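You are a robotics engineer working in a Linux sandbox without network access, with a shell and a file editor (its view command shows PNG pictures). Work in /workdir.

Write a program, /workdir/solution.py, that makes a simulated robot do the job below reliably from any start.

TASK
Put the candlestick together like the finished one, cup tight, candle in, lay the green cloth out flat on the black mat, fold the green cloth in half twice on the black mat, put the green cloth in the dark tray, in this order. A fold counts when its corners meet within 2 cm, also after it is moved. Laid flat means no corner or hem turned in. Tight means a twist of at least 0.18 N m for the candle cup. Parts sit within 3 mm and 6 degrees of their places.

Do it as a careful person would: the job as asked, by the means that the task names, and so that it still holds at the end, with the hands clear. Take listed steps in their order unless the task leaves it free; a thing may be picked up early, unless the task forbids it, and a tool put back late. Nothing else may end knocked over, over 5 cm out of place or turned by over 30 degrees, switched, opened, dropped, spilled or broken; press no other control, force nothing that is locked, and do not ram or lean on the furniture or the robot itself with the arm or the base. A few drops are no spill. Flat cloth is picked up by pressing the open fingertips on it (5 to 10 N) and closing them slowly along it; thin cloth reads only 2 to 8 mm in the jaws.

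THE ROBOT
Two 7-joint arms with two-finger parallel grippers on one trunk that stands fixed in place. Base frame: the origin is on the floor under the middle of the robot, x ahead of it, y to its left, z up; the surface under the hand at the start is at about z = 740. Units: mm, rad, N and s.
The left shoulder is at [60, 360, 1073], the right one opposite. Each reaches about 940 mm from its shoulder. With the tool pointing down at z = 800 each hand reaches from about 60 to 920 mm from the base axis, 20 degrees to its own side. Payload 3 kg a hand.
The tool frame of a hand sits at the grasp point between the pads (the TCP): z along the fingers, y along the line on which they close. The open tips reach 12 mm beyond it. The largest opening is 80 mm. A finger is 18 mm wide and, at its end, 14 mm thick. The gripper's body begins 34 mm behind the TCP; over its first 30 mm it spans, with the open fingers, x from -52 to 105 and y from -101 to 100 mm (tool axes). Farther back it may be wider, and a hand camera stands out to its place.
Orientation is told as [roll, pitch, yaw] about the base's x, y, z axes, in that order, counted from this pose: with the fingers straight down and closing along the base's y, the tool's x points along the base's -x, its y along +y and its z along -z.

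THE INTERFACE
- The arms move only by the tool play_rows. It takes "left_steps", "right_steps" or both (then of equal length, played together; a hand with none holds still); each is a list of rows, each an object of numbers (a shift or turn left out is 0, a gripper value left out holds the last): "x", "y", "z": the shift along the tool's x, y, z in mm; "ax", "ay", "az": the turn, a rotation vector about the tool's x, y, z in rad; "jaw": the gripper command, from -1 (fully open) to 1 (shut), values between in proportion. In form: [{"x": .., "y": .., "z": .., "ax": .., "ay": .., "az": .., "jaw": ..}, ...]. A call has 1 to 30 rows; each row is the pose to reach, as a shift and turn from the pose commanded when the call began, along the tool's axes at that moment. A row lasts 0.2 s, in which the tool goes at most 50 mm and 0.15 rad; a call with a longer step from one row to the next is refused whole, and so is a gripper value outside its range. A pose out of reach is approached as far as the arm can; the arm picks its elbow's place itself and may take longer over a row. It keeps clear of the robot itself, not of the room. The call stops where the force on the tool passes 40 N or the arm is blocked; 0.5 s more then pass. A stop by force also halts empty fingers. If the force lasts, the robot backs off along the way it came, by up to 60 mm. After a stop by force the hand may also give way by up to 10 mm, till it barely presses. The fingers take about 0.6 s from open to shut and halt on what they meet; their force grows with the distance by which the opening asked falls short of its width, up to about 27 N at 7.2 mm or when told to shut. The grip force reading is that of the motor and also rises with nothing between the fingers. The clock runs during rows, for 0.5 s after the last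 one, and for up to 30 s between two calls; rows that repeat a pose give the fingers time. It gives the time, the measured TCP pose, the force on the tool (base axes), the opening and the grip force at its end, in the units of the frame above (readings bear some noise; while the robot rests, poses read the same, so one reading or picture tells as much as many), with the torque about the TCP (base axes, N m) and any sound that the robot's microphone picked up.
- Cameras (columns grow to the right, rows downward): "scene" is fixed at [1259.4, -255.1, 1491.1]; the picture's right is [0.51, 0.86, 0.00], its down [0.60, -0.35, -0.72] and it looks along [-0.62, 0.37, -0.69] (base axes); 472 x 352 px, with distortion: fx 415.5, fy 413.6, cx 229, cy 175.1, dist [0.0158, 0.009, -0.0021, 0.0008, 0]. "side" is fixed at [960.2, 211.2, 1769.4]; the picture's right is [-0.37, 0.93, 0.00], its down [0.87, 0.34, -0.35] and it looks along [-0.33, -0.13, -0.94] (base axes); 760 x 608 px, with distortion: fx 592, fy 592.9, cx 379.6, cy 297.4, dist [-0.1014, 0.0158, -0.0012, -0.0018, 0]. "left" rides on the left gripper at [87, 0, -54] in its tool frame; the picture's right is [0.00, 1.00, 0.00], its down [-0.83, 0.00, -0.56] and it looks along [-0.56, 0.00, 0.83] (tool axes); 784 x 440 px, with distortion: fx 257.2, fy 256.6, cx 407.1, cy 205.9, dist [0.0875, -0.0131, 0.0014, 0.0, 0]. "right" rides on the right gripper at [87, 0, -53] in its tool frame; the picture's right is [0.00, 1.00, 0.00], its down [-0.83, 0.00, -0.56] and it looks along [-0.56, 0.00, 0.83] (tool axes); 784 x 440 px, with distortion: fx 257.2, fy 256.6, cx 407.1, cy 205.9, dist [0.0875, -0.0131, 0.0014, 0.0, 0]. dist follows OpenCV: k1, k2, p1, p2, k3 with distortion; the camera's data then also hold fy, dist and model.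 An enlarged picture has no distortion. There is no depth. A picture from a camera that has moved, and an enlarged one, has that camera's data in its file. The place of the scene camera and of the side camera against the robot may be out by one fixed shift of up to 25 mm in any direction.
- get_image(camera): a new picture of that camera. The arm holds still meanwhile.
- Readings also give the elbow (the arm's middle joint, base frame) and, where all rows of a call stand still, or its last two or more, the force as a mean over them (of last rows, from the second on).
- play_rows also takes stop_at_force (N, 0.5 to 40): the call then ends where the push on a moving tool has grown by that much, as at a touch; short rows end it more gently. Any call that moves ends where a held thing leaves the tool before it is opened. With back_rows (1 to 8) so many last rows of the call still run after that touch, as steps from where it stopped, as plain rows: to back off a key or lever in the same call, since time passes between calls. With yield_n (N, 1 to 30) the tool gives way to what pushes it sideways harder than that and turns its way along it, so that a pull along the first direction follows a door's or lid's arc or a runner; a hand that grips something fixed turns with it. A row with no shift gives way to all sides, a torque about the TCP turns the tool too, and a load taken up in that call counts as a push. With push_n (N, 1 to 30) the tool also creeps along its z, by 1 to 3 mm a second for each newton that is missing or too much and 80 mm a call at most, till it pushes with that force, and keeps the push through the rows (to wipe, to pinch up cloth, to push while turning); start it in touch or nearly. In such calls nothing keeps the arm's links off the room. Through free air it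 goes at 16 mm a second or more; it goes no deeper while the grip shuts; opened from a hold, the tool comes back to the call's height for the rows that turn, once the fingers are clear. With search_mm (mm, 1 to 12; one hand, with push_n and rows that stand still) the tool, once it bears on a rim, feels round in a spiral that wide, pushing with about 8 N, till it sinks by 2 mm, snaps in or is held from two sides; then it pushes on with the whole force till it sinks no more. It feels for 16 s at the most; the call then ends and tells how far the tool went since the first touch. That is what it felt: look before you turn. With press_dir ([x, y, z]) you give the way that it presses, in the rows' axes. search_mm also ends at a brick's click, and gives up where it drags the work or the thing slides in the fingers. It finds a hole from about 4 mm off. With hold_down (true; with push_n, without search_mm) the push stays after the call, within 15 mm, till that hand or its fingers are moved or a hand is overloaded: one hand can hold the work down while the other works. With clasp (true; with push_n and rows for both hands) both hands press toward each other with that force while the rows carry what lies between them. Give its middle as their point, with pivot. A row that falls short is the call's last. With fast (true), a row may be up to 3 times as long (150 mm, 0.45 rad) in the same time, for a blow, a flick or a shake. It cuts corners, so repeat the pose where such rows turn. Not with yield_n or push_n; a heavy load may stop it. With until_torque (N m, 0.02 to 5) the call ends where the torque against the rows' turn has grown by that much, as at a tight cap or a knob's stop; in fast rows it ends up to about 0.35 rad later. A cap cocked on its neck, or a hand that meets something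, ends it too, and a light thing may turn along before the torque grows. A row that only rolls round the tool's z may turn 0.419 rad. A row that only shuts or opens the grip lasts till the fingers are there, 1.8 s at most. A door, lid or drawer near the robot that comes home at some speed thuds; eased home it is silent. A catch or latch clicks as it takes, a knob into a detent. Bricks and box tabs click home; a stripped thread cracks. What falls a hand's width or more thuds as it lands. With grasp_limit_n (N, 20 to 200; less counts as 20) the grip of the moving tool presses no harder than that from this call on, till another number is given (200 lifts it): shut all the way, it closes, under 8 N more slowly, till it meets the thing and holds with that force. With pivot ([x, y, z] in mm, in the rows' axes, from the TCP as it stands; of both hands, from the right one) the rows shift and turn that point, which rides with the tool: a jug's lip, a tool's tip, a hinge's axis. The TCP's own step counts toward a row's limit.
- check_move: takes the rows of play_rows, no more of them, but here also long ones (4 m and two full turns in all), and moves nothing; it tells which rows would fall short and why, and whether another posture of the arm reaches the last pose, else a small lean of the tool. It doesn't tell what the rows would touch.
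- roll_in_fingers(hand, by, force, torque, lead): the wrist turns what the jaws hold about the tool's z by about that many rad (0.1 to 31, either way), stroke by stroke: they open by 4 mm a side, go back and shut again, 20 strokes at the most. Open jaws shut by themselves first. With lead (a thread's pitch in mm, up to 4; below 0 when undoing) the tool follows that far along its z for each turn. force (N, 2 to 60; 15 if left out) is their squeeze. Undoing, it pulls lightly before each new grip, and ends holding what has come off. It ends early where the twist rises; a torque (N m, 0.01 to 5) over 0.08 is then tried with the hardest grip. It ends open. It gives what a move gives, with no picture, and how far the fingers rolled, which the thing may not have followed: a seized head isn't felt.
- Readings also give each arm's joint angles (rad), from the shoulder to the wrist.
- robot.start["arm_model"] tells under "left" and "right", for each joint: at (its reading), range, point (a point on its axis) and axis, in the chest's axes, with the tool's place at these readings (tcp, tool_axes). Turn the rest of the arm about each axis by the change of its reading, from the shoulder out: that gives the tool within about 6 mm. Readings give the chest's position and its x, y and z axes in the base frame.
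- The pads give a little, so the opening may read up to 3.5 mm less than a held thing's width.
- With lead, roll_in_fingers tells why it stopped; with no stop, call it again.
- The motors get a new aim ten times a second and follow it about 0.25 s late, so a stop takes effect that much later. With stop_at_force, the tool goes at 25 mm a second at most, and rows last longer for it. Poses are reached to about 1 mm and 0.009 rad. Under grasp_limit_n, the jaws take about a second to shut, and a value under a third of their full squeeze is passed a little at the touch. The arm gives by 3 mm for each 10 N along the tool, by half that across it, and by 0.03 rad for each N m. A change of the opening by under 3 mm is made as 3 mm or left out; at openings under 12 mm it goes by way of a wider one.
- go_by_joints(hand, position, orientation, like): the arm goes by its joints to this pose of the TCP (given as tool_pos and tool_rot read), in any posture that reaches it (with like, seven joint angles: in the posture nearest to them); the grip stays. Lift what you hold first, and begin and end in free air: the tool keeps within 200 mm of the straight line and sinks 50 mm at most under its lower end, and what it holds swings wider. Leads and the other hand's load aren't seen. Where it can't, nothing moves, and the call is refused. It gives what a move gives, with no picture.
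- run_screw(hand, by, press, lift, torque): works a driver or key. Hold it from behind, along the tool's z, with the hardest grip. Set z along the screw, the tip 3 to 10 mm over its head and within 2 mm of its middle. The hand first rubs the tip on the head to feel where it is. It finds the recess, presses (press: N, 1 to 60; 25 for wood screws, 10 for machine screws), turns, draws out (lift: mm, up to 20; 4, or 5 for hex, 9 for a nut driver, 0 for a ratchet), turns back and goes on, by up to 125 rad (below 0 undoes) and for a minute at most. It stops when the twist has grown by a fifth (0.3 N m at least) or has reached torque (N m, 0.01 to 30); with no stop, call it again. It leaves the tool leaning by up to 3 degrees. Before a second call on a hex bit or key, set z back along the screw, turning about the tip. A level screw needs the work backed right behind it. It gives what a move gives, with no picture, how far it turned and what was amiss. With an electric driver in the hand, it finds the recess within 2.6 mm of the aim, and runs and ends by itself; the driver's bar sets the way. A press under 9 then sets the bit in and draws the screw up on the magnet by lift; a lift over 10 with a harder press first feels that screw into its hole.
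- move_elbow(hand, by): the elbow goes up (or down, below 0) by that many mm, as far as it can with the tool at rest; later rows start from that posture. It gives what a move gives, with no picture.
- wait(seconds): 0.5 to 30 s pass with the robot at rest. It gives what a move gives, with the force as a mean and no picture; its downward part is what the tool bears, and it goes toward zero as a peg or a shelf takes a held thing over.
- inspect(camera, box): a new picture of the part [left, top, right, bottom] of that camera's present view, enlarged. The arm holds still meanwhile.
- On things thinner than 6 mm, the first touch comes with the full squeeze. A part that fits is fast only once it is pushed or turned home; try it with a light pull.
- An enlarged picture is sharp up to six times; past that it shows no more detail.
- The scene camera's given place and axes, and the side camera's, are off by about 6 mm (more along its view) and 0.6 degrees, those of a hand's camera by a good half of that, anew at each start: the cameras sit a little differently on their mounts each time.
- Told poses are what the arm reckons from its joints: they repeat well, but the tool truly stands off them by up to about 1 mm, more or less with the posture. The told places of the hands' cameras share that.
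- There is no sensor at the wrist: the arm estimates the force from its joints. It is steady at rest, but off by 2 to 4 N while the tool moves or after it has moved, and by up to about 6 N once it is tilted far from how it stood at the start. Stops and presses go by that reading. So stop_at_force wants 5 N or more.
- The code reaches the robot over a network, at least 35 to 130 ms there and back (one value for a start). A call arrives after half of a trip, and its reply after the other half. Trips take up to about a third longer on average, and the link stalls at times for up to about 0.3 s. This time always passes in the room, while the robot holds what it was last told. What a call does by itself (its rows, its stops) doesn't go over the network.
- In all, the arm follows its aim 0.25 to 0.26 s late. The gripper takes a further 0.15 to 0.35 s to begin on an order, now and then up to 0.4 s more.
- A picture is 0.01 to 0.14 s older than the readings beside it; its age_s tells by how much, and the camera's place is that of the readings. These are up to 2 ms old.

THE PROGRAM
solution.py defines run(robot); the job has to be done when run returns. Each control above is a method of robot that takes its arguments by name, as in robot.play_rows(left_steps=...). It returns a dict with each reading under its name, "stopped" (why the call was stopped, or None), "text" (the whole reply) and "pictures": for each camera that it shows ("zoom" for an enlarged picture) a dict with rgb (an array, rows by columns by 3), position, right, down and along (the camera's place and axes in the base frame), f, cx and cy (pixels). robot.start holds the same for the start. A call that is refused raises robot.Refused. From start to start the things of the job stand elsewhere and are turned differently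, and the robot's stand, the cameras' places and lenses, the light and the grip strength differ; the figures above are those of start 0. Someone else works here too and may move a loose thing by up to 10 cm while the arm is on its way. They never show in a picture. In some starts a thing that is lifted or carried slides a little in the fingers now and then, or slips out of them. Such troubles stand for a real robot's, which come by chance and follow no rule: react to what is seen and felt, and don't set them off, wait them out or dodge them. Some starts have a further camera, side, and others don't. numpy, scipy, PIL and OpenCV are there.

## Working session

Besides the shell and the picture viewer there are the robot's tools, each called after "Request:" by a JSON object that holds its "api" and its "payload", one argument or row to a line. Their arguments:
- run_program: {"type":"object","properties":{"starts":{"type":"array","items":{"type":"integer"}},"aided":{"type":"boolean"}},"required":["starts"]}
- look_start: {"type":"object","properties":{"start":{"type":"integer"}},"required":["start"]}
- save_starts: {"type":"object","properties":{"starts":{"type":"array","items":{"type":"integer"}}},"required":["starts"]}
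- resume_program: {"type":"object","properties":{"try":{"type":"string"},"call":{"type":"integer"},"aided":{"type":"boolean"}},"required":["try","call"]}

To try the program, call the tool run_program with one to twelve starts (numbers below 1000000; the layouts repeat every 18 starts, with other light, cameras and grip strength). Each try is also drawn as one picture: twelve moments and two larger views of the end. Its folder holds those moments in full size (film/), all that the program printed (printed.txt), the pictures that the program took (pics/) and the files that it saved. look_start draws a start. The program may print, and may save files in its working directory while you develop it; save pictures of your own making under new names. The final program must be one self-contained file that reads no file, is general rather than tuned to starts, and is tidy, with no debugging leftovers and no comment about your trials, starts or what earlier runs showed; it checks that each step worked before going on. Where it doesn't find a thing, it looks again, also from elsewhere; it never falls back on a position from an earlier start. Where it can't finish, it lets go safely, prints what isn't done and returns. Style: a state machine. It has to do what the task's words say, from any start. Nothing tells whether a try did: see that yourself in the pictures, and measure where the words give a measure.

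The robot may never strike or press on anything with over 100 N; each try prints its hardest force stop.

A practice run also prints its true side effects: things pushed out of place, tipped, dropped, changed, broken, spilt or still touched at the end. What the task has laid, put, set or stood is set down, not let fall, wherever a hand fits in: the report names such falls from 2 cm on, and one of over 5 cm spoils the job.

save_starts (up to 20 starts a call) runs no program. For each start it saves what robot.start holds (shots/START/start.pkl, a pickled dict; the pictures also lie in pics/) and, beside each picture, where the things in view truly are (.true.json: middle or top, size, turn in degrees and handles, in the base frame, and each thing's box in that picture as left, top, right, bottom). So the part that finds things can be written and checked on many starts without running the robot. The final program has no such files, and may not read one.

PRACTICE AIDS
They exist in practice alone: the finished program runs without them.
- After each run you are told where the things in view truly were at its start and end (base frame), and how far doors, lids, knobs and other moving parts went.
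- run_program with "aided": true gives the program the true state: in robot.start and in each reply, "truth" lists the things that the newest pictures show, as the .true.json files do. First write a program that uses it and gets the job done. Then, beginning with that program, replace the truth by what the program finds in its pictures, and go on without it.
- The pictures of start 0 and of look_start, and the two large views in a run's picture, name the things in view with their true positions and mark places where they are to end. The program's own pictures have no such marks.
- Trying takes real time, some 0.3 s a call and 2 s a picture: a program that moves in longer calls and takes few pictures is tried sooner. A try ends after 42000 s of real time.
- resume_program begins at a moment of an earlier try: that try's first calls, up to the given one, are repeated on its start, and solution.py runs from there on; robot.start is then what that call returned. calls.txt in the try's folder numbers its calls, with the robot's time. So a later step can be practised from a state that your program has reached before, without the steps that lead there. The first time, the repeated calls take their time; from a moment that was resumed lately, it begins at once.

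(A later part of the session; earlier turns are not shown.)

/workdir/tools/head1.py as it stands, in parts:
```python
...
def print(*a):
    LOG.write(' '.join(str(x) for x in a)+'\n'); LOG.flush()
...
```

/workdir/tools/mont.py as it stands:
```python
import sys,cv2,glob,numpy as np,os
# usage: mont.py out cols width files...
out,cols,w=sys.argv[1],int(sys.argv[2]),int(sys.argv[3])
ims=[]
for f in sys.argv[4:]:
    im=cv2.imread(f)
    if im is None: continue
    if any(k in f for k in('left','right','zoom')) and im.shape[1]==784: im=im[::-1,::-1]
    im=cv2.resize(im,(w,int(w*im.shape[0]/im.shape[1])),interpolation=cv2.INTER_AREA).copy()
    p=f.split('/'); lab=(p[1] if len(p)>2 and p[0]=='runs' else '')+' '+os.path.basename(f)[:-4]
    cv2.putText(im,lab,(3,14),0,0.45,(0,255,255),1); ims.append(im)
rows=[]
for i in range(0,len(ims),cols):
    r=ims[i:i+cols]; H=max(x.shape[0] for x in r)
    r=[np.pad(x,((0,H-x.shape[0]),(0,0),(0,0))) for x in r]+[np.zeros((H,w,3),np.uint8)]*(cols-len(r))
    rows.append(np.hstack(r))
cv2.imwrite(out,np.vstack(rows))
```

Request:
{"api": "run_program", "payload": {
  "starts": [2,16,4,5,7,8],
  "aided": true
}}

```text
start 2: the program ran to its end; ended at 33 s after 29 calls; force stops 0; side effects: none; picture: runs/006_start2/film.png
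truly, at the start (base frame, mm): candlestick foot middle [761.0, -153.0, 810.0], turned -91.0 degrees; brass ball middle [630.0, -135.0, 753.0], turned -76.0 degrees; brass stem middle [751.0, -245.0, 765.0], turned -60.0 degrees; brass collar middle [903.0, -138.0, 748.0], turned -90.0 degrees; drip pan middle [645.0, -265.0, 748.0], turned -109.0 degrees; red candle middle [841.0, -257.0, 790.0], turned -95.0 degrees; candle cup middle [920.0, -277.0, 758.0], turned -178.0 degrees; green cloth middle [759.0, 109.0, 764.0], its own corners [[753.0, 122.0, 743.0], [726.0, 14.0, 744.0], [723.0, 123.0, 762.0], [767.0, 234.0, 743.0]], 20% lying open; black mat top [760.0, 90.0, 742.0], turned -90.0 degrees; dark tray top [755.0, 400.0, 745.0], turned -90.0 degrees; gong post middle [850.0, -382.0, 857.0], turned -90.0 degrees; mallet rest middle [700.0, -382.0, 768.0], turned -90.0 degrees; gong post middle [850.0, -438.0, 857.0], turned -90.0 degrees; dark tray middle [755.0, 400.0, 752.0], turned -90.0 degrees; red crest middle [772.0, -410.0, 771.0], turned -90.0 degrees; mallet rest middle [700.0, -438.0, 768.0], turned -90.0 degrees
truly, at the end (base frame, mm): candlestick foot middle [761.0, -153.0, 810.0], turned -91.0 degrees; brass ball middle [630.0, -135.0, 753.0], turned -76.0 degrees; brass stem middle [751.0, -245.0, 765.0], turned -60.0 degrees; brass collar middle [903.0, -138.0, 748.0], turned -90.0 degrees; drip pan middle [645.0, -265.0, 748.0], turned -109.0 degrees; red candle middle [841.0, -257.0, 790.0], turned -95.0 degrees; candle cup middle [920.0, -277.0, 758.0], turned -178.0 degrees; green cloth middle [759.0, 109.0, 764.0], its own corners [[753.0, 122.0, 743.0], [726.0, 14.0, 744.0], [723.0, 123.0, 762.0], [767.0, 234.0, 743.0]],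 20% lying open; black mat top [760.0, 90.0, 742.0], turned -90.0 degrees; dark tray top [755.0, 400.0, 745.0], turned -90.0 degrees; mallet rest middle [700.0, -382.0, 768.0], turned -90.0 degrees; dark tray middle [755.0, 400.0, 752.0], turned -90.0 degrees; mallet rest middle [700.0, -438.0, 768.0], turned -90.0 degrees; red crest middle [772.0, -410.0, 771.0], turned -90.0 degrees; gong post middle [850.0, -382.0, 857.0], turned -90.0 degrees; drilled parts block middle [775.0, -410.0, 751.0], turned -90.0 degrees

start 16: the program ran to its end; ended at 364 s after 146 calls; force stops 0; side effects: none; picture: runs/006_start16/film.png
truly, at the start (base frame, mm): candlestick foot middle [798.0, -161.0, 810.0], turned -90.0 degrees; brass ball middle [655.0, -146.0, 753.0], turned -67.0 degrees; brass stem middle [701.0, -208.0, 765.0], turned -129.0 degrees; brass collar middle [894.0, -153.0, 748.0], turned -80.0 degrees; drip pan middle [622.0, -227.0, 748.0], turned -75.0 degrees; red candle middle [846.0, -262.0, 790.0], turned -97.0 degrees; candle cup middle [765.0, -287.0, 758.0], turned 163.0 degrees; green cloth middle [759.0, 109.0, 764.0], its own corners [[753.0, 122.0, 743.0], [726.0, 14.0, 744.0], [723.0, 123.0, 762.0], [767.0, 234.0, 743.0]], 20% lying open; black mat top [760.0, 90.0, 742.0], turned -90.0 degrees; dark tray top [755.0, 400.0, 745.0], turned -90.0 degrees; dark tray middle [755.0, 400.0, 752.0], turned -90.0 degrees; mallet rest middle [700.0, -382.0, 768.0], turned -90.0 degrees; mallet rest middle [700.0, -438.0, 768.0], turned -90.0 degrees; red crest middle [772.0, -410.0, 771.0], turned -90.0 degrees; gong post middle [850.0, -382.0, 857.0], turned -90.0 degrees
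truly, at the end (base frame, mm): candlestick foot middle [642.0, -25.0, 812.0], turned -15.0 degrees; brass ball middle [642.0, -24.0, 783.0], turned 8.0 degrees; brass stem middle [642.0, -25.0, 821.0], turned -54.0 degrees; brass collar middle [642.0, -25.0, 854.0], turned -8.0 degrees; drip pan middle [642.0, -25.0, 870.0], turned 0.0 degrees; red candle middle [798.0, -291.0, 751.0], turned -52.0 degrees; candle cup middle [642.0, -25.0, 891.0], turned -131.0 degrees; green cloth middle [759.0, 109.0, 764.0], its own corners [[753.0, 122.0, 743.0], [726.0, 14.0, 744.0], [723.0, 123.0, 762.0], [767.0, 234.0, 743.0]], 20% lying open; black mat top [760.0, 90.0, 742.0], turned -90.0 degrees; dark tray top [755.0, 400.0, 745.0], turned -90.0 degrees; dark tray middle [755.0, 400.0, 752.0], turned -90.0 degrees; mallet rest middle [700.0, -382.0, 768.0], turned -90.0 degrees; gong post middle [850.0, -382.0, 857.0], turned -90.0 degrees; finished candlestick middle [1055.0, -40.0, 863.0], turned -90.0 degrees; red crest middle [772.0, -410.0, 771.0], turned -90.0 degrees

start 4: the program ran to its end; ended at 46 s after 26 calls; force stops 0; side effects: polish cloth is still touched; picture: runs/006_start4/film.png
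truly, at the start (base frame, mm): candlestick foot middle [802.0, -175.0, 810.0], turned -93.0 degrees; brass ball middle [597.0, -134.0, 753.0], turned -108.0 degrees; brass stem middle [730.0, -310.0, 765.0], turned -113.0 degrees; brass collar middle [882.0, -125.0, 748.0], turned -80.0 degrees; drip pan middle [675.0, -161.0, 748.0], turned -59.0 degrees; red candle middle [907.0, -193.0, 790.0], turned -119.0 degrees; candle cup middle [805.0, -271.0, 758.0], turned -169.0 degrees; green cloth middle [759.0, 109.0, 764.0], its own corners [[753.0, 122.0, 743.0], [726.0, 14.0, 744.0], [723.0, 123.0, 762.0], [767.0, 234.0, 743.0]], 20% lying open; black mat top [760.0, 90.0, 742.0], turned -90.0 degrees; dark tray top [755.0, 400.0, 745.0], turned -90.0 degrees; dark tray middle [755.0, 400.0, 752.0], turned -90.0 degrees; mallet rest middle [700.0, -382.0, 768.0], turned -90.0 degrees; mallet rest middle [700.0, -438.0, 768.0], turned -90.0 degrees; gong post middle [850.0, -382.0, 857.0], turned -90.0 degrees; red crest middle [772.0, -410.0, 771.0], turned -90.0 degrees; gong post middle [850.0, -438.0, 857.0], turned -90.0 degrees
truly, at the end (base frame, mm): candlestick foot middle [802.0, -175.0, 810.0], turned -93.0 degrees; brass ball middle [597.0, -134.0, 753.0], turned -108.0 degrees; brass stem middle [730.0, -310.0, 765.0], turned -113.0 degrees; brass collar middle [882.0, -125.0, 748.0], turned -80.0 degrees; drip pan middle [675.0, -161.0, 748.0], turned -59.0 degrees; red candle middle [907.0, -193.0, 790.0], turned -119.0 degrees; candle cup middle [805.0, -271.0, 758.0], turned -169.0 degrees; green cloth middle [722.0, 99.0, 749.0], its own corners [[598.0, -53.0, 746.0], [701.0, 103.0, 743.0], [837.0, 244.0, 774.0], [723.0, 10.0, 766.0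]], 42% lying open; black mat top [760.0, 90.0, 742.0], turned -90.0 degrees; dark tray top [755.0, 400.0, 745.0], turned -90.0 degrees; dark tray middle [755.0, 400.0, 752.0], turned -90.0 degrees; mallet rest middle [700.0, -382.0, 768.0], turned -90.0 degrees; finished candlestick middle [1055.0, -40.0, 863.0], turned -90.0 degrees; mallet rest middle [700.0, -438.0, 768.0], turned -90.0 degrees; gong post middle [850.0, -382.0, 857.0], turned -90.0 degrees; red crest middle [772.0, -410.0, 771.0], turned -90.0 degrees

start 5: the program ran to its end; ended at 46 s after 26 calls; force stops 0; side effects: polish cloth is still touched; picture: runs/006_start5/film.png
truly, at the start (base frame, mm): candlestick foot middle [792.0, -161.0, 810.0], turned -88.0 degrees; brass ball middle [597.0, -129.0, 753.0], turned -91.0 degrees; brass stem middle [744.0, -265.0, 765.0], turned -63.0 degrees; brass collar middle [886.0, -165.0, 748.0], turned -97.0 degrees; drip pan middle [641.0, -238.0, 748.0], turned -123.0 degrees; red candle middle [935.0, -218.0, 790.0], turned -104.0 degrees; candle cup middle [819.0, -266.0, 758.0], turned -153.0 degrees; green cloth middle [759.0, 109.0, 764.0], its own corners [[753.0, 122.0, 743.0], [726.0, 14.0, 744.0], [723.0, 123.0, 762.0], [767.0, 234.0, 743.0]], 20% lying open; black mat top [760.0, 90.0, 742.0], turned -90.0 degrees; dark tray top [755.0, 400.0, 745.0], turned -90.0 degrees; mallet rest middle [700.0, -382.0, 768.0], turned -90.0 degrees; gong post middle [850.0, -382.0, 857.0], turned -90.0 degrees; mallet rest middle [700.0, -438.0, 768.0], turned -90.0 degrees; red crest middle [772.0, -410.0, 771.0], turned -90.0 degrees; gong post middle [850.0, -438.0, 857.0], turned -90.0 degrees; drilled parts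 block middle [775.0, -410.0, 751.0], turned -90.0 degrees
truly, at the end (base frame, mm): candlestick foot middle [792.0, -161.0, 810.0], turned -88.0 degrees; brass ball middle [597.0, -129.0, 753.0], turned -91.0 degrees; brass stem middle [744.0, -265.0, 765.0], turned -63.0 degrees; brass collar middle [886.0, -165.0, 748.0], turned -97.0 degrees; drip pan middle [641.0, -238.0, 748.0], turned -123.0 degrees; red candle middle [935.0, -218.0, 790.0], turned -104.0 degrees; candle cup middle [819.0, -266.0, 758.0], turned -153.0 degrees; green cloth middle [731.0, 100.0, 751.0], its own corners [[661.0, -21.0, 743.0], [697.0, 33.0, 785.0], [834.0, 241.0, 775.0], [639.0, 113.0, 743.0]], 39% lying open; black mat top [760.0, 90.0, 742.0], turned -90.0 degrees; dark tray top [755.0, 400.0, 745.0], turned -90.0 degrees; dark tray middle [755.0, 400.0, 752.0], turned -90.0 degrees; mallet rest middle [700.0, -382.0, 768.0], turned -90.0 degrees; finished candlestick middle [1055.0, -40.0, 863.0], turned -90.0 degrees; mallet rest middle [700.0, -438.0, 768.0], turned -90.0 degrees; gong post middle [850.0, -382.0, 857.0], turned -90.0 degrees; red crest middle [772.0, -410.0, 771.0], turned -90.0 degrees

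start 7: the program ran to its end; ended at 45 s after 26 calls; force stops 0; side effects: polish cloth is still touched; picture: runs/006_start7/film.png
truly, at the start (base frame, mm): candlestick foot middle [788.0, -171.0, 810.0], turned -104.0 degrees; brass ball middle [604.0, -146.0, 753.0], turned -73.0 degrees; brass stem middle [658.0, -173.0, 765.0], turned -86.0 degrees; brass collar middle [881.0, -145.0, 748.0], turned -109.0 degrees; drip pan middle [611.0, -259.0, 748.0], turned -108.0 degrees; red candle middle [929.0, -175.0, 790.0], turned -50.0 degrees; candle cup middle [768.0, -292.0, 758.0], turned -173.0 degrees; green cloth middle [759.0, 109.0, 764.0], its own corners [[753.0, 122.0, 743.0], [726.0, 14.0, 744.0], [723.0, 123.0, 762.0], [767.0, 234.0, 743.0]], 20% lying open; black mat top [760.0, 90.0, 742.0], turned -90.0 degrees; dark tray top [755.0, 400.0, 745.0], turned -90.0 degrees; mallet rest middle [700.0, -382.0, 768.0], turned -90.0 degrees; gong post middle [850.0, -382.0, 857.0], turned -90.0 degrees; mallet rest middle [700.0, -438.0, 768.0], turned -90.0 degrees; red crest middle [772.0, -410.0, 771.0], turned -90.0 degrees; gong post middle [850.0, -438.0, 857.0], turned -90.0 degrees; drilled parts block middle [775.0, -410.0, 751.0], turned -90.0 degrees
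truly, at the end (base frame, mm): candlestick foot middle [788.0, -171.0, 810.0], turned -104.0 degrees; brass ball middle [604.0, -146.0, 753.0], turned -73.0 degrees; brass stem middle [658.0, -173.0, 765.0], turned -86.0 degrees; brass collar middle [881.0, -145.0, 748.0], turned -109.0 degrees; drip pan middle [611.0, -259.0, 748.0], turned -108.0 degrees; red candle middle [929.0, -175.0, 790.0], turned -50.0 degrees; candle cup middle [768.0, -292.0, 758.0], turned -173.0 degrees; green cloth middle [718.0, 76.0, 752.0], its own corners [[722.0, -37.0, 743.0], [619.0, 69.0, 743.0], [834.0, 237.0, 771.0], [626.0, 55.0, 751.0]], 33% lying open; black mat top [760.0, 90.0, 742.0], turned -90.0 degrees; dark tray top [755.0, 400.0, 745.0], turned -90.0 degrees; dark tray middle [755.0, 400.0, 752.0], turned -90.0 degrees; mallet rest middle [700.0, -382.0, 768.0], turned -90.0 degrees; finished candlestick middle [1055.0, -40.0, 863.0], turned -90.0 degrees; mallet rest middle [700.0, -438.0, 768.0], turned -90.0 degrees; gong post middle [850.0, -382.0, 857.0], turned -90.0 degrees; red crest middle [772.0, -410.0, 771.0], turned -90.0 degrees

start 8: the program ran to its end; ended at 50 s after 26 calls; force stops 0; side effects: polish cloth is still touched; picture: runs/006_start8/film.png
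truly, at the start (base frame, mm): candlestick foot middle [783.0, -178.0, 810.0], turned -88.0 degrees; brass ball middle [670.0, -135.0, 753.0], turned -76.0 degrees; brass stem middle [682.0, -235.0, 765.0], turned -89.0 degrees; brass collar middle [867.0, -145.0, 748.0], turned -85.0 degrees; drip pan middle [607.0, -235.0, 748.0], turned -105.0 degrees; red candle middle [861.0, -258.0, 790.0], turned -101.0 degrees; candle cup middle [692.0, -297.0, 758.0], turned -163.0 degrees; green cloth middle [759.0, 109.0, 764.0], its own corners [[753.0, 122.0, 743.0], [726.0, 14.0, 744.0], [723.0, 123.0, 762.0], [767.0, 234.0, 743.0]], 20% lying open; black mat top [760.0, 90.0, 742.0], turned -90.0 degrees; dark tray top [755.0, 400.0, 745.0], turned -90.0 degrees; mallet rest middle [700.0, -382.0, 768.0], turned -90.0 degrees; gong post middle [850.0, -382.0, 857.0], turned -90.0 degrees; mallet rest middle [700.0, -438.0, 768.0], turned -90.0 degrees; gong post middle [850.0, -438.0, 857.0], turned -90.0 degrees; red crest middle [772.0, -410.0, 771.0], turned -90.0 degrees; dark tray middle [755.0, 400.0, 752.0], turned -90.0 degrees
truly, at the end (base frame, mm): candlestick foot middle [783.0, -178.0, 810.0], turned -88.0 degrees; brass ball middle [670.0, -135.0, 753.0], turned -76.0 degrees; brass stem middle [682.0, -235.0, 765.0], turned -89.0 degrees; brass collar middle [867.0, -145.0, 748.0], turned -85.0 degrees; drip pan middle [607.0, -235.0, 748.0], turned -105.0 degrees; red candle middle [861.0, -258.0, 790.0], turned -101.0 degrees; candle cup middle [692.0, -297.0, 758.0], turned -163.0 degrees; green cloth middle [746.0, 65.0, 752.0], its own corners [[655.0, -71.0, 747.0], [696.0, 56.0, 751.0], [833.0, 246.0, 765.0], [684.0, 76.0, 743.0]],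 42% lying open; black mat top [760.0, 90.0, 742.0], turned -90.0 degrees; dark tray top [755.0, 400.0, 745.0], turned -90.0 degrees; dark tray middle [755.0, 400.0, 752.0], turned -90.0 degrees; mallet rest middle [700.0, -382.0, 768.0], turned -90.0 degrees; finished candlestick middle [1055.0, -40.0, 863.0], turned -90.0 degrees; mallet rest middle [700.0, -438.0, 768.0], turned -90.0 degrees; gong post middle [850.0, -382.0, 857.0], turned -90.0 degrees; red crest middle [772.0, -410.0, 771.0], turned -90.0 degrees
```

```bash
cd /workdir; cat runs/006_start16/log.txt | grep -v cloth | cut -c1-330 | awk 'length($0)>150 || !/^  r/ || NR%1==0' | sed -e 's/the force on the tool changed by as much as was asked; the commanded pose now lies on the row.s line, as far along as the tool got/FORCE/' | cut -c1-260 | grep -v "^{" | awk '/^  r/{print substr($0,1,170); next}{print}' | head -150
```

```text
  l [519.6, 330.1, 1049.3] [0.0, -0.002, -0.002] F [0.6, -0.6, -0.1] T [0.08, 0.05, -0.01] w 80.0 0.0 t 1.2 3
foot
  r [797.1, -160.7, 930.6] [0.0, -0.005, 0.306] F [0.2, -1.8, -1.0] T [0.2, -0.02, 0.07] w 29.6 0.0 t 3.7 10
  r [798.4, -161.0, 887.5] [-0.004, 0.004, 0.297] F [-1.0, -2.1, -0.6] T [0.26, -0.09, 0.01] w 29.6 0.1 t 4.7 13
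  r [798.2, -160.4, 887.0] [0.005, 0.002, 0.297] F [0.1, -1.9, -0.5] T [0.28, -0.03, 0.0] w 29.6 0.0 t 5.4 15
  r [797.7, -161.5, 887.2] [-0.004, -0.005, 0.297] F [0.4, -1.1, 0.0] T [0.08, -0.18, 0.03] w 29.6 0.1 t 6.2 18
  r [798.3, -160.9, 886.9] [0.004, 0.001, 0.305] F [-0.1, -0.9, -0.2] T [0.15, -0.16, 0.0] w 29.6 0.2 t 7.0 21
  r [798.1, -161.3, 861.3] [0.003, 0.002, 0.297] F [-1.1, -1.9, 0.7] T [0.08, -0.29, 0.02] w 29.6 0.0 t 8.2 24
  r [798.0, -160.9, 861.3] [0.002, 0.0, 0.297] F [-2.0, -1.0, 0.4] T [0.06, -0.33, 0.03] w 5.9 35.0 t 9.3 28
  r [798.2, -161.2, 924.9] [-0.003, 0.004, 0.305] F [-0.5, -1.3, -5.3] T [0.04, -0.23, -0.09] w 5.9 35.0 t 10.8 36
  r [798.2, -161.3, 924.7] [-0.003, 0.002, 0.305] F [-0.6, -1.8, -5.0] T [0.1, -0.24, -0.12] w 5.9 34.8 t 12.4 42
  r [640.1, -25.2, 925.2] [0.002, 0.003, 0.297] F [-0.9, -1.6, -5.5] T [0.22, -0.17, -0.2] w 5.9 34.8 t 14.5 50
  r [640.4, -24.0, 868.4] [-0.004, -0.002, 0.3] F [0.3, -0.4, -5.0] T [0.01, 0.04, 0.07] w 5.9 34.5 t 15.7 55
  r [640.2, -24.9, 863.0] [-0.002, -0.002, 0.3] F [-0.3, -1.3, -3.1] T [0.04, -0.04, -0.05] w 5.9 35.0 t 17.1 61
   > ["stopped in row 4 (right hand): FORCE"]
  r [640.3, -24.9, 863.1] [-0.002, -0.002, 0.3] F [-1.1, -1.8, 0.1] T [0.01, -0.08, -0.03] w 40.2 0.1 t 18.5 65
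  r [639.4, -25.6, 939.9] [-0.002, -0.002, 0.3] F [-0.5, -0.1, -0.1] T [0.18, -0.14, -0.21] w 40.2 0.1 t 19.5 67
ball
  r [655.2, -145.0, 929.6] [0.007, 0.0, 0.3] F [-0.5, -1.0, 0.3] T [0.32, -0.22, 0.1] w 53.8 0.0 t 20.8 72
  r [655.2, -146.7, 780.5] [-0.003, 0.002, 0.3] F [-0.4, -1.3, 0.4] T [0.12, -0.08, -0.04] w 53.8 0.1 t 22.1 75
  r [654.8, -146.9, 779.2] [-0.003, 0.002, 0.3] F [-0.4, -2.2, -0.3] T [0.24, -0.21, 0.01] w 53.8 0.1 t 22.9 76
  r [654.5, -145.4, 780.0] [0.002, -0.005, 0.3] F [1.0, -1.5, -0.4] T [0.13, 0.03, -0.02] w 53.8 0.0 t 23.8 78
  r [655.7, -145.9, 780.4] [0.004, 0.005, 0.3] F [0.3, -0.9, 0.2] T [0.07, 0.09, -0.03] w 53.8 0.0 t 24.6 79
  r [654.8, -146.3, 754.9] [-0.005, 0.002, 0.298] F [-0.2, -2.0, 0.7] T [0.16, -0.02, -0.11] w 53.8 0.1 t 25.7 82
  r [654.9, -146.2, 754.8] [-0.005, 0.002, 0.298] F [-0.1, -1.7, 0.9] T [0.11, -0.03, -0.12] w 35.5 35.3 t 27.4 87
  r [654.0, -146.4, 924.5] [0.0, -0.002, 0.298] F [-0.5, -0.8, -2.4] T [0.03, -0.17, -0.15] w 35.5 34.4 t 29.3 94
  r [640.1, -24.9, 920.9] [0.0, -0.002, 0.305] F [-0.3, -2.3, -2.0] T [0.18, -0.11, -0.04] w 35.5 34.7 t 30.9 99
  r [639.7, -23.0, 907.3] [0.002, -0.003, 0.296] F [0.0, -1.1, -1.1] T [0.11, -0.01, 0.2] w 35.5 34.7 t 31.6 102
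  r [639.9, -24.5, 905.4] [-0.002, 0.004, 0.304] F [0.0, -0.1, -1.4] T [-0.02, -0.07, 0.1] w 35.5 34.8 t 32.4 105
  r [640.6, -23.8, 906.1] [-0.002, 0.002, 0.304] F [0.4, -0.5, -1.4] T [-0.06, -0.06, 0.05] w 35.5 34.8 t 33.2 108
  r [639.4, -24.2, 906.2] [0.004, -0.003, 0.294] F [0.1, -0.8, -1.5] T [-0.03, -0.13, -0.14] w 35.5 34.9 t 34.0 110
  r [640.0, -24.1, 886.4] [0.004, -0.004, 0.304] F [-0.3, -2.7, -0.7] T [0.27, -0.09, -0.01] w 35.5 35.1 t 36.1 124
  r [640.4, -24.2, 851.7] [-0.002, 0.004, 0.293] F [-0.8, -1.6, -0.6] T [0.08, -0.22, -0.01] w 35.5 35.4 t 38.1 131
  r [640.5, -24.2, 851.7] [-0.002, 0.004, 0.293] F [-0.1, -1.2, -0.2] T [0.06, -0.2, 0.01] w 54.2 0.1 t 39.3 134
  r [639.8, -24.2, 950.0] [-0.002, 0.004, 0.293] F [1.5, -1.5, -0.4] T [0.26, 0.11, -0.06] w 54.2 0.0 t 40.5 136
stem
  r [702.0, -207.1, 930.1] [0.0, 0.002, 0.305] F [0.1, -1.4, 0.0] T [0.16, -0.2, -0.15] w 40.6 0.0 t 42.1 141
  r [701.5, -208.3, 811.3] [-0.003, 0.002, 0.304] F [-0.1, -0.2, 0.7] T [-0.11, -0.11, -0.13] w 40.6 0.0 t 43.3 143
  r [700.2, -208.0, 810.7] [0.002, -0.005, 0.295] F [-0.4, -0.7, -0.6] T [-0.02, -0.16, -0.14] w 40.6 0.1 t 44.1 145
  r [701.4, -208.4, 810.7] [-0.002, 0.002, 0.304] F [0.2, -0.4, -0.9] T [0.07, -0.22, -0.08] w 40.6 0.1 t 44.9 147
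  r [701.0, -208.2, 810.8] [-0.001, -0.002, 0.3] F [0.4, -1.2, -0.9] T [0.15, -0.13, -0.05] w 40.6 0.0 t 45.6 149
  r [701.5, -207.4, 786.7] [-0.001, -0.002, 0.3] F [-0.3, -0.2, 0.6] T [0.01, -0.36, 0.07] w 40.6 0.0 t 46.8 153
  r [701.3, -207.2, 786.3] [0.0, 0.0, 0.291] F [-0.8, -0.6, 1.2] T [0.09, -0.43, 0.04] w 22.2 34.6 t 48.2 159
  r [700.8, -208.9, 955.4] [0.0, 0.002, 0.3] F [0.4, -1.6, -2.3] T [0.18, -0.15, -0.04] w 22.2 34.8 t 50.1 170
  r [639.7, -22.7, 953.4] [0.0, 0.0, 0.307] F [0.3, -0.6, -1.3] T [-0.13, -0.13, -0.11] w 22.2 34.7 t 52.1 182
  r [639.4, -22.3, 937.0] [0.002, 0.0, 0.298] F [0.3, -0.3, -0.1] T [-0.01, 0.02, -0.01] w 22.2 35.2 t 52.9 186
  r [640.5, -23.0, 936.9] [0.002, 0.0, 0.298] F [-0.5, -1.1, -0.2] T [-0.01, -0.09, 0.04] w 22.2 35.0 t 53.8 190
  r [639.6, -22.2, 937.6] [0.002, 0.0, 0.298] F [0.3, -1.6, -0.9] T [0.03, -0.04, -0.06] w 22.2 34.7 t 54.6 193
  r [639.5, -22.3, 936.1] [0.002, 0.0, 0.298] F [-0.1, -0.8, -0.7] T [-0.02, -0.03, -0.03] w 22.2 34.8 t 55.4 197
  r [640.8, -23.0, 917.2] [-0.004, -0.002, 0.305] F [-0.9, -1.4, -0.3] T [0.05, -0.14, -0.13] w 22.2 35.1 t 57.5 215
  r [640.8, -22.7, 852.2] [-0.004, -0.002, 0.305] F [-0.7, -2.1, -0.8] T [0.03, -0.19, 0.06] w 22.2 34.8 t 60.8 245
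  r [640.8, -22.7, 852.3] [-0.004, -0.001, 0.297] F [-0.7, -1.5, -0.1] T [-0.01, -0.17, 0.11] w 40.2 0.0 t 61.9 251
  r [640.2, -23.1, 949.5] [-0.004, -0.001, 0.297] F [-0.2, -1.3, 0.0] T [0.04, -0.06, -0.19] w 40.2 0.0 t 63.1 255
far collar
  r [701.5, -149.9, 959.6] [0.007, -0.005, 1.82] F [-0.2, 0.2, -0.8] T [-0.01, -0.29, -0.16] w 50.3 0.1 t 66.0 265
  r [760.3, -150.0, 950.4] [-0.004, 0.606, -2.911] F [0.2, -0.7, -0.4] T [0.13, -0.17, 0.04] w 50.3 0.0 t 69.1 274
  r [883.5, -155.0, 830.2] [-0.005, 0.595, -2.911] F [-1.0, 0.4, 0.6] T [-0.1, -0.36, -0.09] w 50.3 0.1 t 70.5 281
  r [891.4, -154.0, 774.8] [-0.005, 0.599, -2.911] F [-0.2, -0.5, 0.0] T [0.02, -0.14, 0.17] w 50.3 0.1 t 72.2 290
  r [891.2, -153.9, 755.5] [-0.011, 0.606, -2.908] F [-0.4, 0.4, 1.9] T [-0.21, -0.13, 0.1] w 50.3 0.0 t 73.6 295
  r [891.1, -154.0, 755.4] [-0.009, 0.604, -2.906] F [0.2, 0.9, 0.8] T [-0.18, -0.11, 0.12] w 28.5 34.8 t 74.8 301
  r [881.2, -156.3, 766.5] [-0.009, 0.595, -2.917] F [0.1, 1.3, -0.6] T [0.04, -0.22, -0.01] w 28.5 35.1 t 75.9 311
  r [779.7, -149.1, 767.4] [-0.011, 0.601, -2.909] F [-0.6, 0.2, -0.4] T [-0.09, -0.22, -0.05] w 28.5 35.1 t 77.6 320
  r [780.6, -150.2, 755.4] [-0.002, 0.609, -2.906] F [-0.1, -0.6, 2.1] T [0.07, -0.43, -0.04] w 28.5 35.2 t 79.0 328
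  r [780.6, -150.2, 755.4] [0.0, 0.605, -2.906] F [-0.2, -0.3, -0.7] T [0.04, -0.44, -0.04] w 50.3 0.1 t 80.6 335
  r [750.2, -158.3, 947.5] [-0.005, 0.599, -2.909] F [-0.4, -1.4, 0.0] T [0.17, -0.14, 0.08] w 50.3 0.1 t 82.2 341
  r [700.6, -148.9, 960.4] [-0.002, -0.007, 1.808] F [0.7, -1.0, 0.3] T [0.13, -0.06, -0.12] w 50.3 0.1 t 85.2 351
  r [700.1, -150.0, 959.5] [-0.005, 0.005, 0.305] F [-0.5, -0.6, -0.8] T [0.08, -0.19, 0.08] w 50.3 0.1 t 88.1 358
collar
  r [782.5, -149.7, 930.4] [0.002, 0.001, 0.298] F [0.0, -0.7, 0.2] T [0.12, -0.06, -0.02] w 46.4 0.0 t 89.6 363
  r [784.2, -148.5, 780.7] [0.002, -0.003, 0.299] F [0.2, -1.0, -0.3] T [0.18, -0.03, -0.11] w 46.4 0.1 t 91.0 366
  r [782.9, -149.5, 779.8] [0.002, -0.002, 0.299] F [-0.3, -0.6, -0.3] T [0.1, 0.02, -0.12] w 46.4 0.1 t 91.8 368
  r [782.4, -148.8, 780.0] [-0.002, 0.002, 0.304] F [0.0, 0.3, -0.2] T [0.06, -0.07, -0.01] w 46.4 0.1 t 92.7 371
  r [783.3, -149.3, 780.1] [-0.002, 0.002, 0.304] F [0.3, 0.6, 0.0] T [0.02, -0.02, -0.03] w 46.4 0.0 t 93.5 372
  r [783.2, -148.4, 754.6] [-0.001, 0.002, 0.295] F [0.0, -0.7, 0.8] T [0.13, -0.13, 0.02] w 46.4 0.0 t 94.6 376
  r [783.2, -148.2, 754.7] [-0.001, 0.002, 0.295] F [-0.4, -0.6, 0.9] T [0.12, -0.16, 0.02] w 28.1 35.3 t 96.3 381
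  r [781.9, -150.1, 924.5] [-0.002, -0.002, 0.295] F [-1.0, -0.7, -0.8] T [0.0, -0.22, 0.14] w 28.1 34.5 t 98.2 389
  r [643.1, -24.0, 921.4] [0.0, -0.002, 0.3] F [-1.3, -2.2, 0.0] T [0.28, -0.17, -0.11] w 28.1 34.9 t 100.2 396
  r [642.4, -22.6, 906.6] [0.0, -0.002, 0.302] F [0.7, -1.4, -0.8] T [0.11, 0.14, 0.03] w 28.1 35.6 t 101.0 399
  r [643.5, -23.3, 905.6] [0.0, 0.0, 0.302] F [0.7, -2.3, -0.9] T [0.2, 0.11, -0.01] w 28.1 35.4 t 101.7 402
  r [643.2, -22.8, 905.8] [0.0, 0.0, 0.302] F [0.5, -2.1, -1.1] T [0.18, 0.04, -0.02] w 28.1 35.0 t 102.5 405
  r [643.0, -22.7, 897.8] [0.0, 0.0, 0.302] F [0.0, -1.5, 0.8] T [0.07, -0.02, 0.0] w 28.1 34.9 t 104.4 415
   > ["stopped in row 6 (right hand): FORCE"]
  r [641.4, -23.6, 860.9] [0.004, 0.002, 0.3] F [-0.3, -1.8, 0.9] T [0.19, -0.29, -0.18] w 28.1 35.1 t 111.9 461
   > ['the right tool went since the first touch: [-2.1, -1.0, -36.9]', 'stopped in row 2 (right hand): it sank and bears again, or is held from two sides; the commanded pose is now the measured one']
  r [641.6, -23.4, 860.7] [0.004, 0.002, 0.3] F [0.2, -1.5, -0.6] T [0.16, -0.2, -0.24] w 28.1 35.3 t 113.0 466
   > ["stopped in row 2 (right hand): FORCE"]
  r [641.7, -23.4, 860.7] [0.004, 0.002, 0.3] F [0.2, -1.5, -0.2] T [0.17, -0.2, -0.24] w 46.0 0.0 t 114.1 471
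  r [641.1, -23.2, 950.0] [0.003, 0.002, 0.302] F [1.0, -1.4, -0.9] T [0.2, 0.09, -0.26] w 46.0 0.1 t 115.1 473
pan
  r [622.0, -227.9, 930.1] [0.007, 0.0, 0.302] F [0.0, 1.2, 0.3] T [-0.04, -0.13, -0.17] w 72.2 0.1 t 116.8 480
  r [622.1, -227.4, 781.8] [-0.009, -0.004, 0.3] F [0.2, -0.7, 2.3] T [0.18, -0.05, -0.05] w 72.2 0.1 t 118.2 486
  r [622.2, -227.1, 779.7] [-0.002, 0.002, 0.3] F [1.0, -0.9, 1.6] T [0.05, 0.0, 0.11] w 72.2 0.1 t 119.0 489
  r [622.3, -226.9, 781.3] [-0.002, 0.002, 0.3] F [0.5, -1.2, 1.1] T [0.04, -0.02, 0.06] w 72.2 0.1 t 119.8 491
  r [621.5, -226.6, 781.5] [0.011, -0.002, 0.301] F [-0.3, -2.2, 0.2] T [0.22, -0.06, -0.07] w 72.2 0.1 t 120.6 494
  r [622.2, -227.7, 755.7] [-0.002, 0.002, 0.3] F [0.5, -1.2, 0.1] T [0.09, 0.06, 0.0] w 72.2 0.0 t 121.7 497
  r [622.1, -227.6, 755.4] [-0.003, 0.002, 0.3] F [0.1, -1.9, 0.6] T [0.15, 0.0, 0.04] w 53.4 35.0 t 123.4 507
  r [620.9, -226.8, 926.7] [-0.002, 0.002, 0.3] F [0.1, -0.9, -0.9] T [0.05, -0.06, -0.01] w 53.4 35.2 t 125.3 514
  r [642.8, -23.3, 922.0] [0.0, -0.003, 0.297] F [0.2, -1.9, -0.3] T [0.13, 0.07, -0.19] w 53.4 35.2 t 127.3 519
  r [640.8, -22.6, 906.6] [0.0, -0.003, 0.298] F [-1.0, -2.2, -0.9] T [0.13, -0.18, 0.04] w 53.4 34.8 t 128.1 521
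  r [640.9, -22.6, 906.4] [-0.004, 0.003, 0.299] F [-0.7, -0.8, -0.4] T [0.04, -0.07, 0.02] w 53.4 34.8 t 128.8 524
  r [641.7, -23.2, 907.8] [0.009, 0.001, 0.298] F [0.1, -1.0, -1.1] T [0.14, -0.13, -0.07] w 53.4 35.4 t 129.6 528
  r [640.8, -22.7, 906.7] [-0.008, 0.002, 0.304] F [-0.1, 0.4, -0.9] T [0.11, -0.18, -0.07] w 53.4 34.9 t 130.4 532
  r [640.8, -23.3, 886.4] [0.004, 0.0, 0.303] F [-0.3, -1.3, -0.7] T [0.2, -0.17, -0.1] w 53.4 35.3 t 132.6 545
  r [641.2, -23.1, 877.4] [0.004, -0.002, 0.303] F [-0.9, -2.1, 0.0] T [0.12, -0.11, 0.02] w 53.4 34.8 t 134.0 555
   > ["stopped in row 4 (right hand): FORCE"]
  r [641.3, -23.1, 877.4] [0.004, -0.001, 0.295] F [-0.3, -1.8, 0.0] T [0.09, -0.03, -0.03] w 72.5 0.1 t 135.1 564
  r [640.5, -23.4, 949.5] [0.004, -0.001, 0.295] F [0.6, -1.1, 0.2] T [0.12, -0.1, -0.29] w 72.5 0.0 t 136.1 568
cup
  r [765.7, -286.7, 931.6] [0.0, -0.005, 0.302] F [-0.3, -1.7, 0.1] T [0.23, -0.13, 0.11] w 48.4 0.1 t 138.2 578
  r [764.5, -287.1, 793.1] [-0.002, 0.003, 0.302] F [1.2, -1.7, -0.6] T [0.16, 0.14, -0.16] w 48.4 0.1 t 139.7 584
  r [765.2, -287.9, 793.2] [-0.002, 0.004, 0.3] F [1.2, -1.7, 0.1] T [0.12, 0.23, 0.0] w 48.4 0.0 t 140.5 586
  r [765.1, -287.1, 793.0] [0.003, -0.003, 0.3] F [1.0, -1.3, 0.5] T [0.07, 0.08, -0.14] w 48.4 0.0 t 141.3 589
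  r [766.2, -286.7, 772.9] [-0.011, -0.004, 0.297] F [-3.5, -2.1, 9.5] T [-0.25, -0.12, 0.06] w 48.4 0.1 t 142.5 594
  r [767.2, -286.4, 772.8] [-0.014, -0.005, 0.3] F [2.2, -1.4, 6.3] T [0.13, -0.18, -0.02] w 28.9 34.9 t 144.2 604
  r [764.0, -288.7, 933.1] [0.011, 0.003, 0.3] F [0.3, -2.0, -1.4] T [0.1, -0.25, 0.03] w 28.9 35.1 t 146.0 617
  r [641.3, -22.5, 933.5] [-0.005, 0.003, 0.297] F [0.3, -1.0, -1.7] T [0.13, -0.08, 0.13] w 28.9 35.2 t 148.6 630
  r [640.5, -23.1, 919.5] [0.002, -0.004, 0.297] F [0.0, -0.4, 0.2] T [0.17, -0.08, 0.05] w 28.9 35.2 t 149.4 634
  r [641.9, -22.9, 919.1] [0.002, -0.004, 0.307] F [1.1, -0.3, -1.3] T [0.13, -0.11, 0.01] w 28.9 35.0 t 150.2 637
  r [640.5, -22.9, 919.0] [-0.004, 0.004, 0.297] F [1.0, -0.4, -1.2] T [0.18, -0.11, -0.02] w 28.9 35.1 t 151.0 640
  r [640.5, -23.4, 918.5] [0.007, 0.002, 0.299] F [1.0, -1.9, -2.0] T [0.32, -0.07, -0.06] w 28.9 34.9 t 151.8 644
  r [641.2, -23.2, 915.7] [0.004, 0.003, 0.299] F [1.1, -1.9, 1.4] T [0.2, 0.02, 0.02] w 28.9 35.0 t 153.2 658
   > ["stopped in row 3 (right hand): FORCE"]
  r [643.7, -22.8, 909.3] [0.0, 0.0, 0.298] F [0.7, -1.7, 0.9] T [0.2, 0.05, -0.06] w 28.9 35.1 t 157.9 724
   > ['the right tool went since the first touch: [2.3, 0.4, -6.4]', 'stopped in row 2 (right hand): it sank and bears again, or is held from two sides; the commanded pose is now the measured one']
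  r [643.7, -22.8, 909.3] [0.0, -0.001, 0.298] F [0.7, -2.2, 0.2] T [0.25, -0.01, -0.05] w 28.9 34.9 t 158.9 737
   > ["stopped in row 2 (right hand): FORCE"]
  r [642.5, -23.0, 906.3] [-0.012, 0.002, -1.642] F [1.0, -1.6, -0.5] T [-0.03, -0.15, 0.17] w 44.9 0.1 t 226.2 1228
   > ['fingers rolled: 17.628', 'strokes: 7']
  r [643.4, -22.8, 903.9] [-0.004, 0.011, -1.656] F [-0.7, 0.0, 0.0] T [0.04, -0.15, 0.05] w 44.9 0.1 t 293.1 1717
   > ['fingers rolled: 15.708', 'strokes: 6']
  r [642.3, -23.2, 902.9] [0.0, 0.007, -1.66] F [-0.4, -0.2, -0.8] T [-0.03, -0.05, -0.18] w 45.2 0.1 t 361.7 2100
   > ['fingers rolled: 15.708', 'strokes: 6']
  r [642.3, -23.1, 902.9] [0.0, 0.007, -1.66] F [-0.4, -0.2, -0.9] T [-0.03, -0.04, -0.18] w 48.4 0.0 t 363.0 2105
  r [642.2, -23.5, 949.4] [0.0, 0.009, -1.66] F [0.6, -1.0, -0.8] T [0.14, -0.09, -0.05] w 48.4 0.0 t 364.0 2108
```

```bash
cd /workdir && grep "^{" runs/006_start16/log.txt | tail -5 | python3 -c "
import sys
for l in sys.stdin:
    d=eval(l); print({k.split()[-1]:v for k,v in d.items() if k.split()[-1] in('foot','cup','pan','ball')})"; tail -16 runs/006_start2/log.txt | cut -c1-250 | awk '/^  r/{print substr($0,1,60); next}{print}'; python3 tools/mont.py view/a.png 3 520 $(ls runs/006_start{4,5,7,8}/pics/*zoom.png)
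```

```text
{'foot': ([641.0, -23.0, 812.0], 0, -90.0), 'ball': ([641.0, -23.0, 783.0], 0, -67.0), 'pan': ([641.0, -23.0, 870.0], 0, -75.0), 'cup': ([765.0, -287.0, 758.0], 0, 163.0)}
{'foot': ([642.0, -23.0, 812.0], 0, -102.0), 'ball': ([642.0, -23.0, 783.0], 0, -79.0), 'pan': ([642.0, -23.0, 870.0], 0, -87.0), 'cup': ([642.0, -23.0, 892.0], 0, -130.0)}
{'foot': ([643.0, -22.0, 812.0], 0, 165.0), 'ball': ([643.0, -22.0, 783.0], 0, -173.0), 'pan': ([643.0, -22.0, 870.0], 0, 179.0), 'cup': ([643.0, -22.0, 891.0], 0, 51.0)}
{'foot': ([642.0, -25.0, 812.0], 0, -15.0), 'ball': ([642.0, -24.0, 783.0], 0, 8.0), 'pan': ([642.0, -25.0, 870.0], 0, 0.0), 'cup': ([642.0, -25.0, 891.0], 0, -131.0)}
{'foot': ([642.0, -25.0, 812.0], 0, -15.0), 'ball': ([642.0, -24.0, 783.0], 0, 8.0), 'pan': ([642.0, -25.0, 870.0], 0, 0.0), 'cup': ([642.0, -25.0, 891.0], 0, -131.0)}
   cloth [[753.0, 122.0, 743.0], [726.0, 14.0, 744.0], [723.0, 123.0, 762.0], [767.0, 234.0, 743.0]] 0.2
  r [598.2, -98.5, 899.6] [0.009, 0.002, -1.442] F [-1.2, -0
   > ['right hand out of reach, approached as far as the arm can: row 13 (row 13: joint 2, 7 at its end (1 is at the shoulder); short by 2.0 mm and 0.07 rad)']
  r [598.5, -98.5, 899.8] [0.009, 0.0, -1.444] F [-0.6, -0.8
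  r [599.0, -97.7, 900.3] [0.009, 0.0, -1.444] F [-0.2, -0.9
  r [599.2, -97.9, 900.0] [0.009, 0.0, -1.444] F [-0.4, 0.2,
  r [599.8, -97.1, 900.4] [0.009, 0.0, -1.444] F [-0.1, -0.4
  r [600.2, -96.7, 900.4] [0.009, 0.0, -1.444] F [-0.6, 0.0,
  r [599.5, -97.1, 900.5] [0.009, 0.0, -1.444] F [-0.5, 0.3,
  r [599.2, -97.8, 900.3] [0.009, 0.0, -1.444] F [-0.5, -0.3
  r [599.3, -97.7, 900.3] [0.009, 0.0, -1.444] F [-0.4, -1.2
  r [599.7, -97.0, 900.3] [0.009, 0.0, -1.444] F [-0.6, -1.4
  r [598.8, -98.1, 900.2] [0.009, 0.0, -1.444] F [-0.5, -0.8
  r [600.9, -95.9, 900.3] [0.009, 0.0, -1.444] F [0.3, -0.6,
  r [599.1, -97.7, 900.2] [0.009, 0.002, -1.444] F [-1.7, -1
right hand would fall short: row 1 (row 1: joint 2, 7 at its end (1 is at the shoulder); short by 391.0 mm and 0.0 rad; another posture of the arm reaches the last pose)
```

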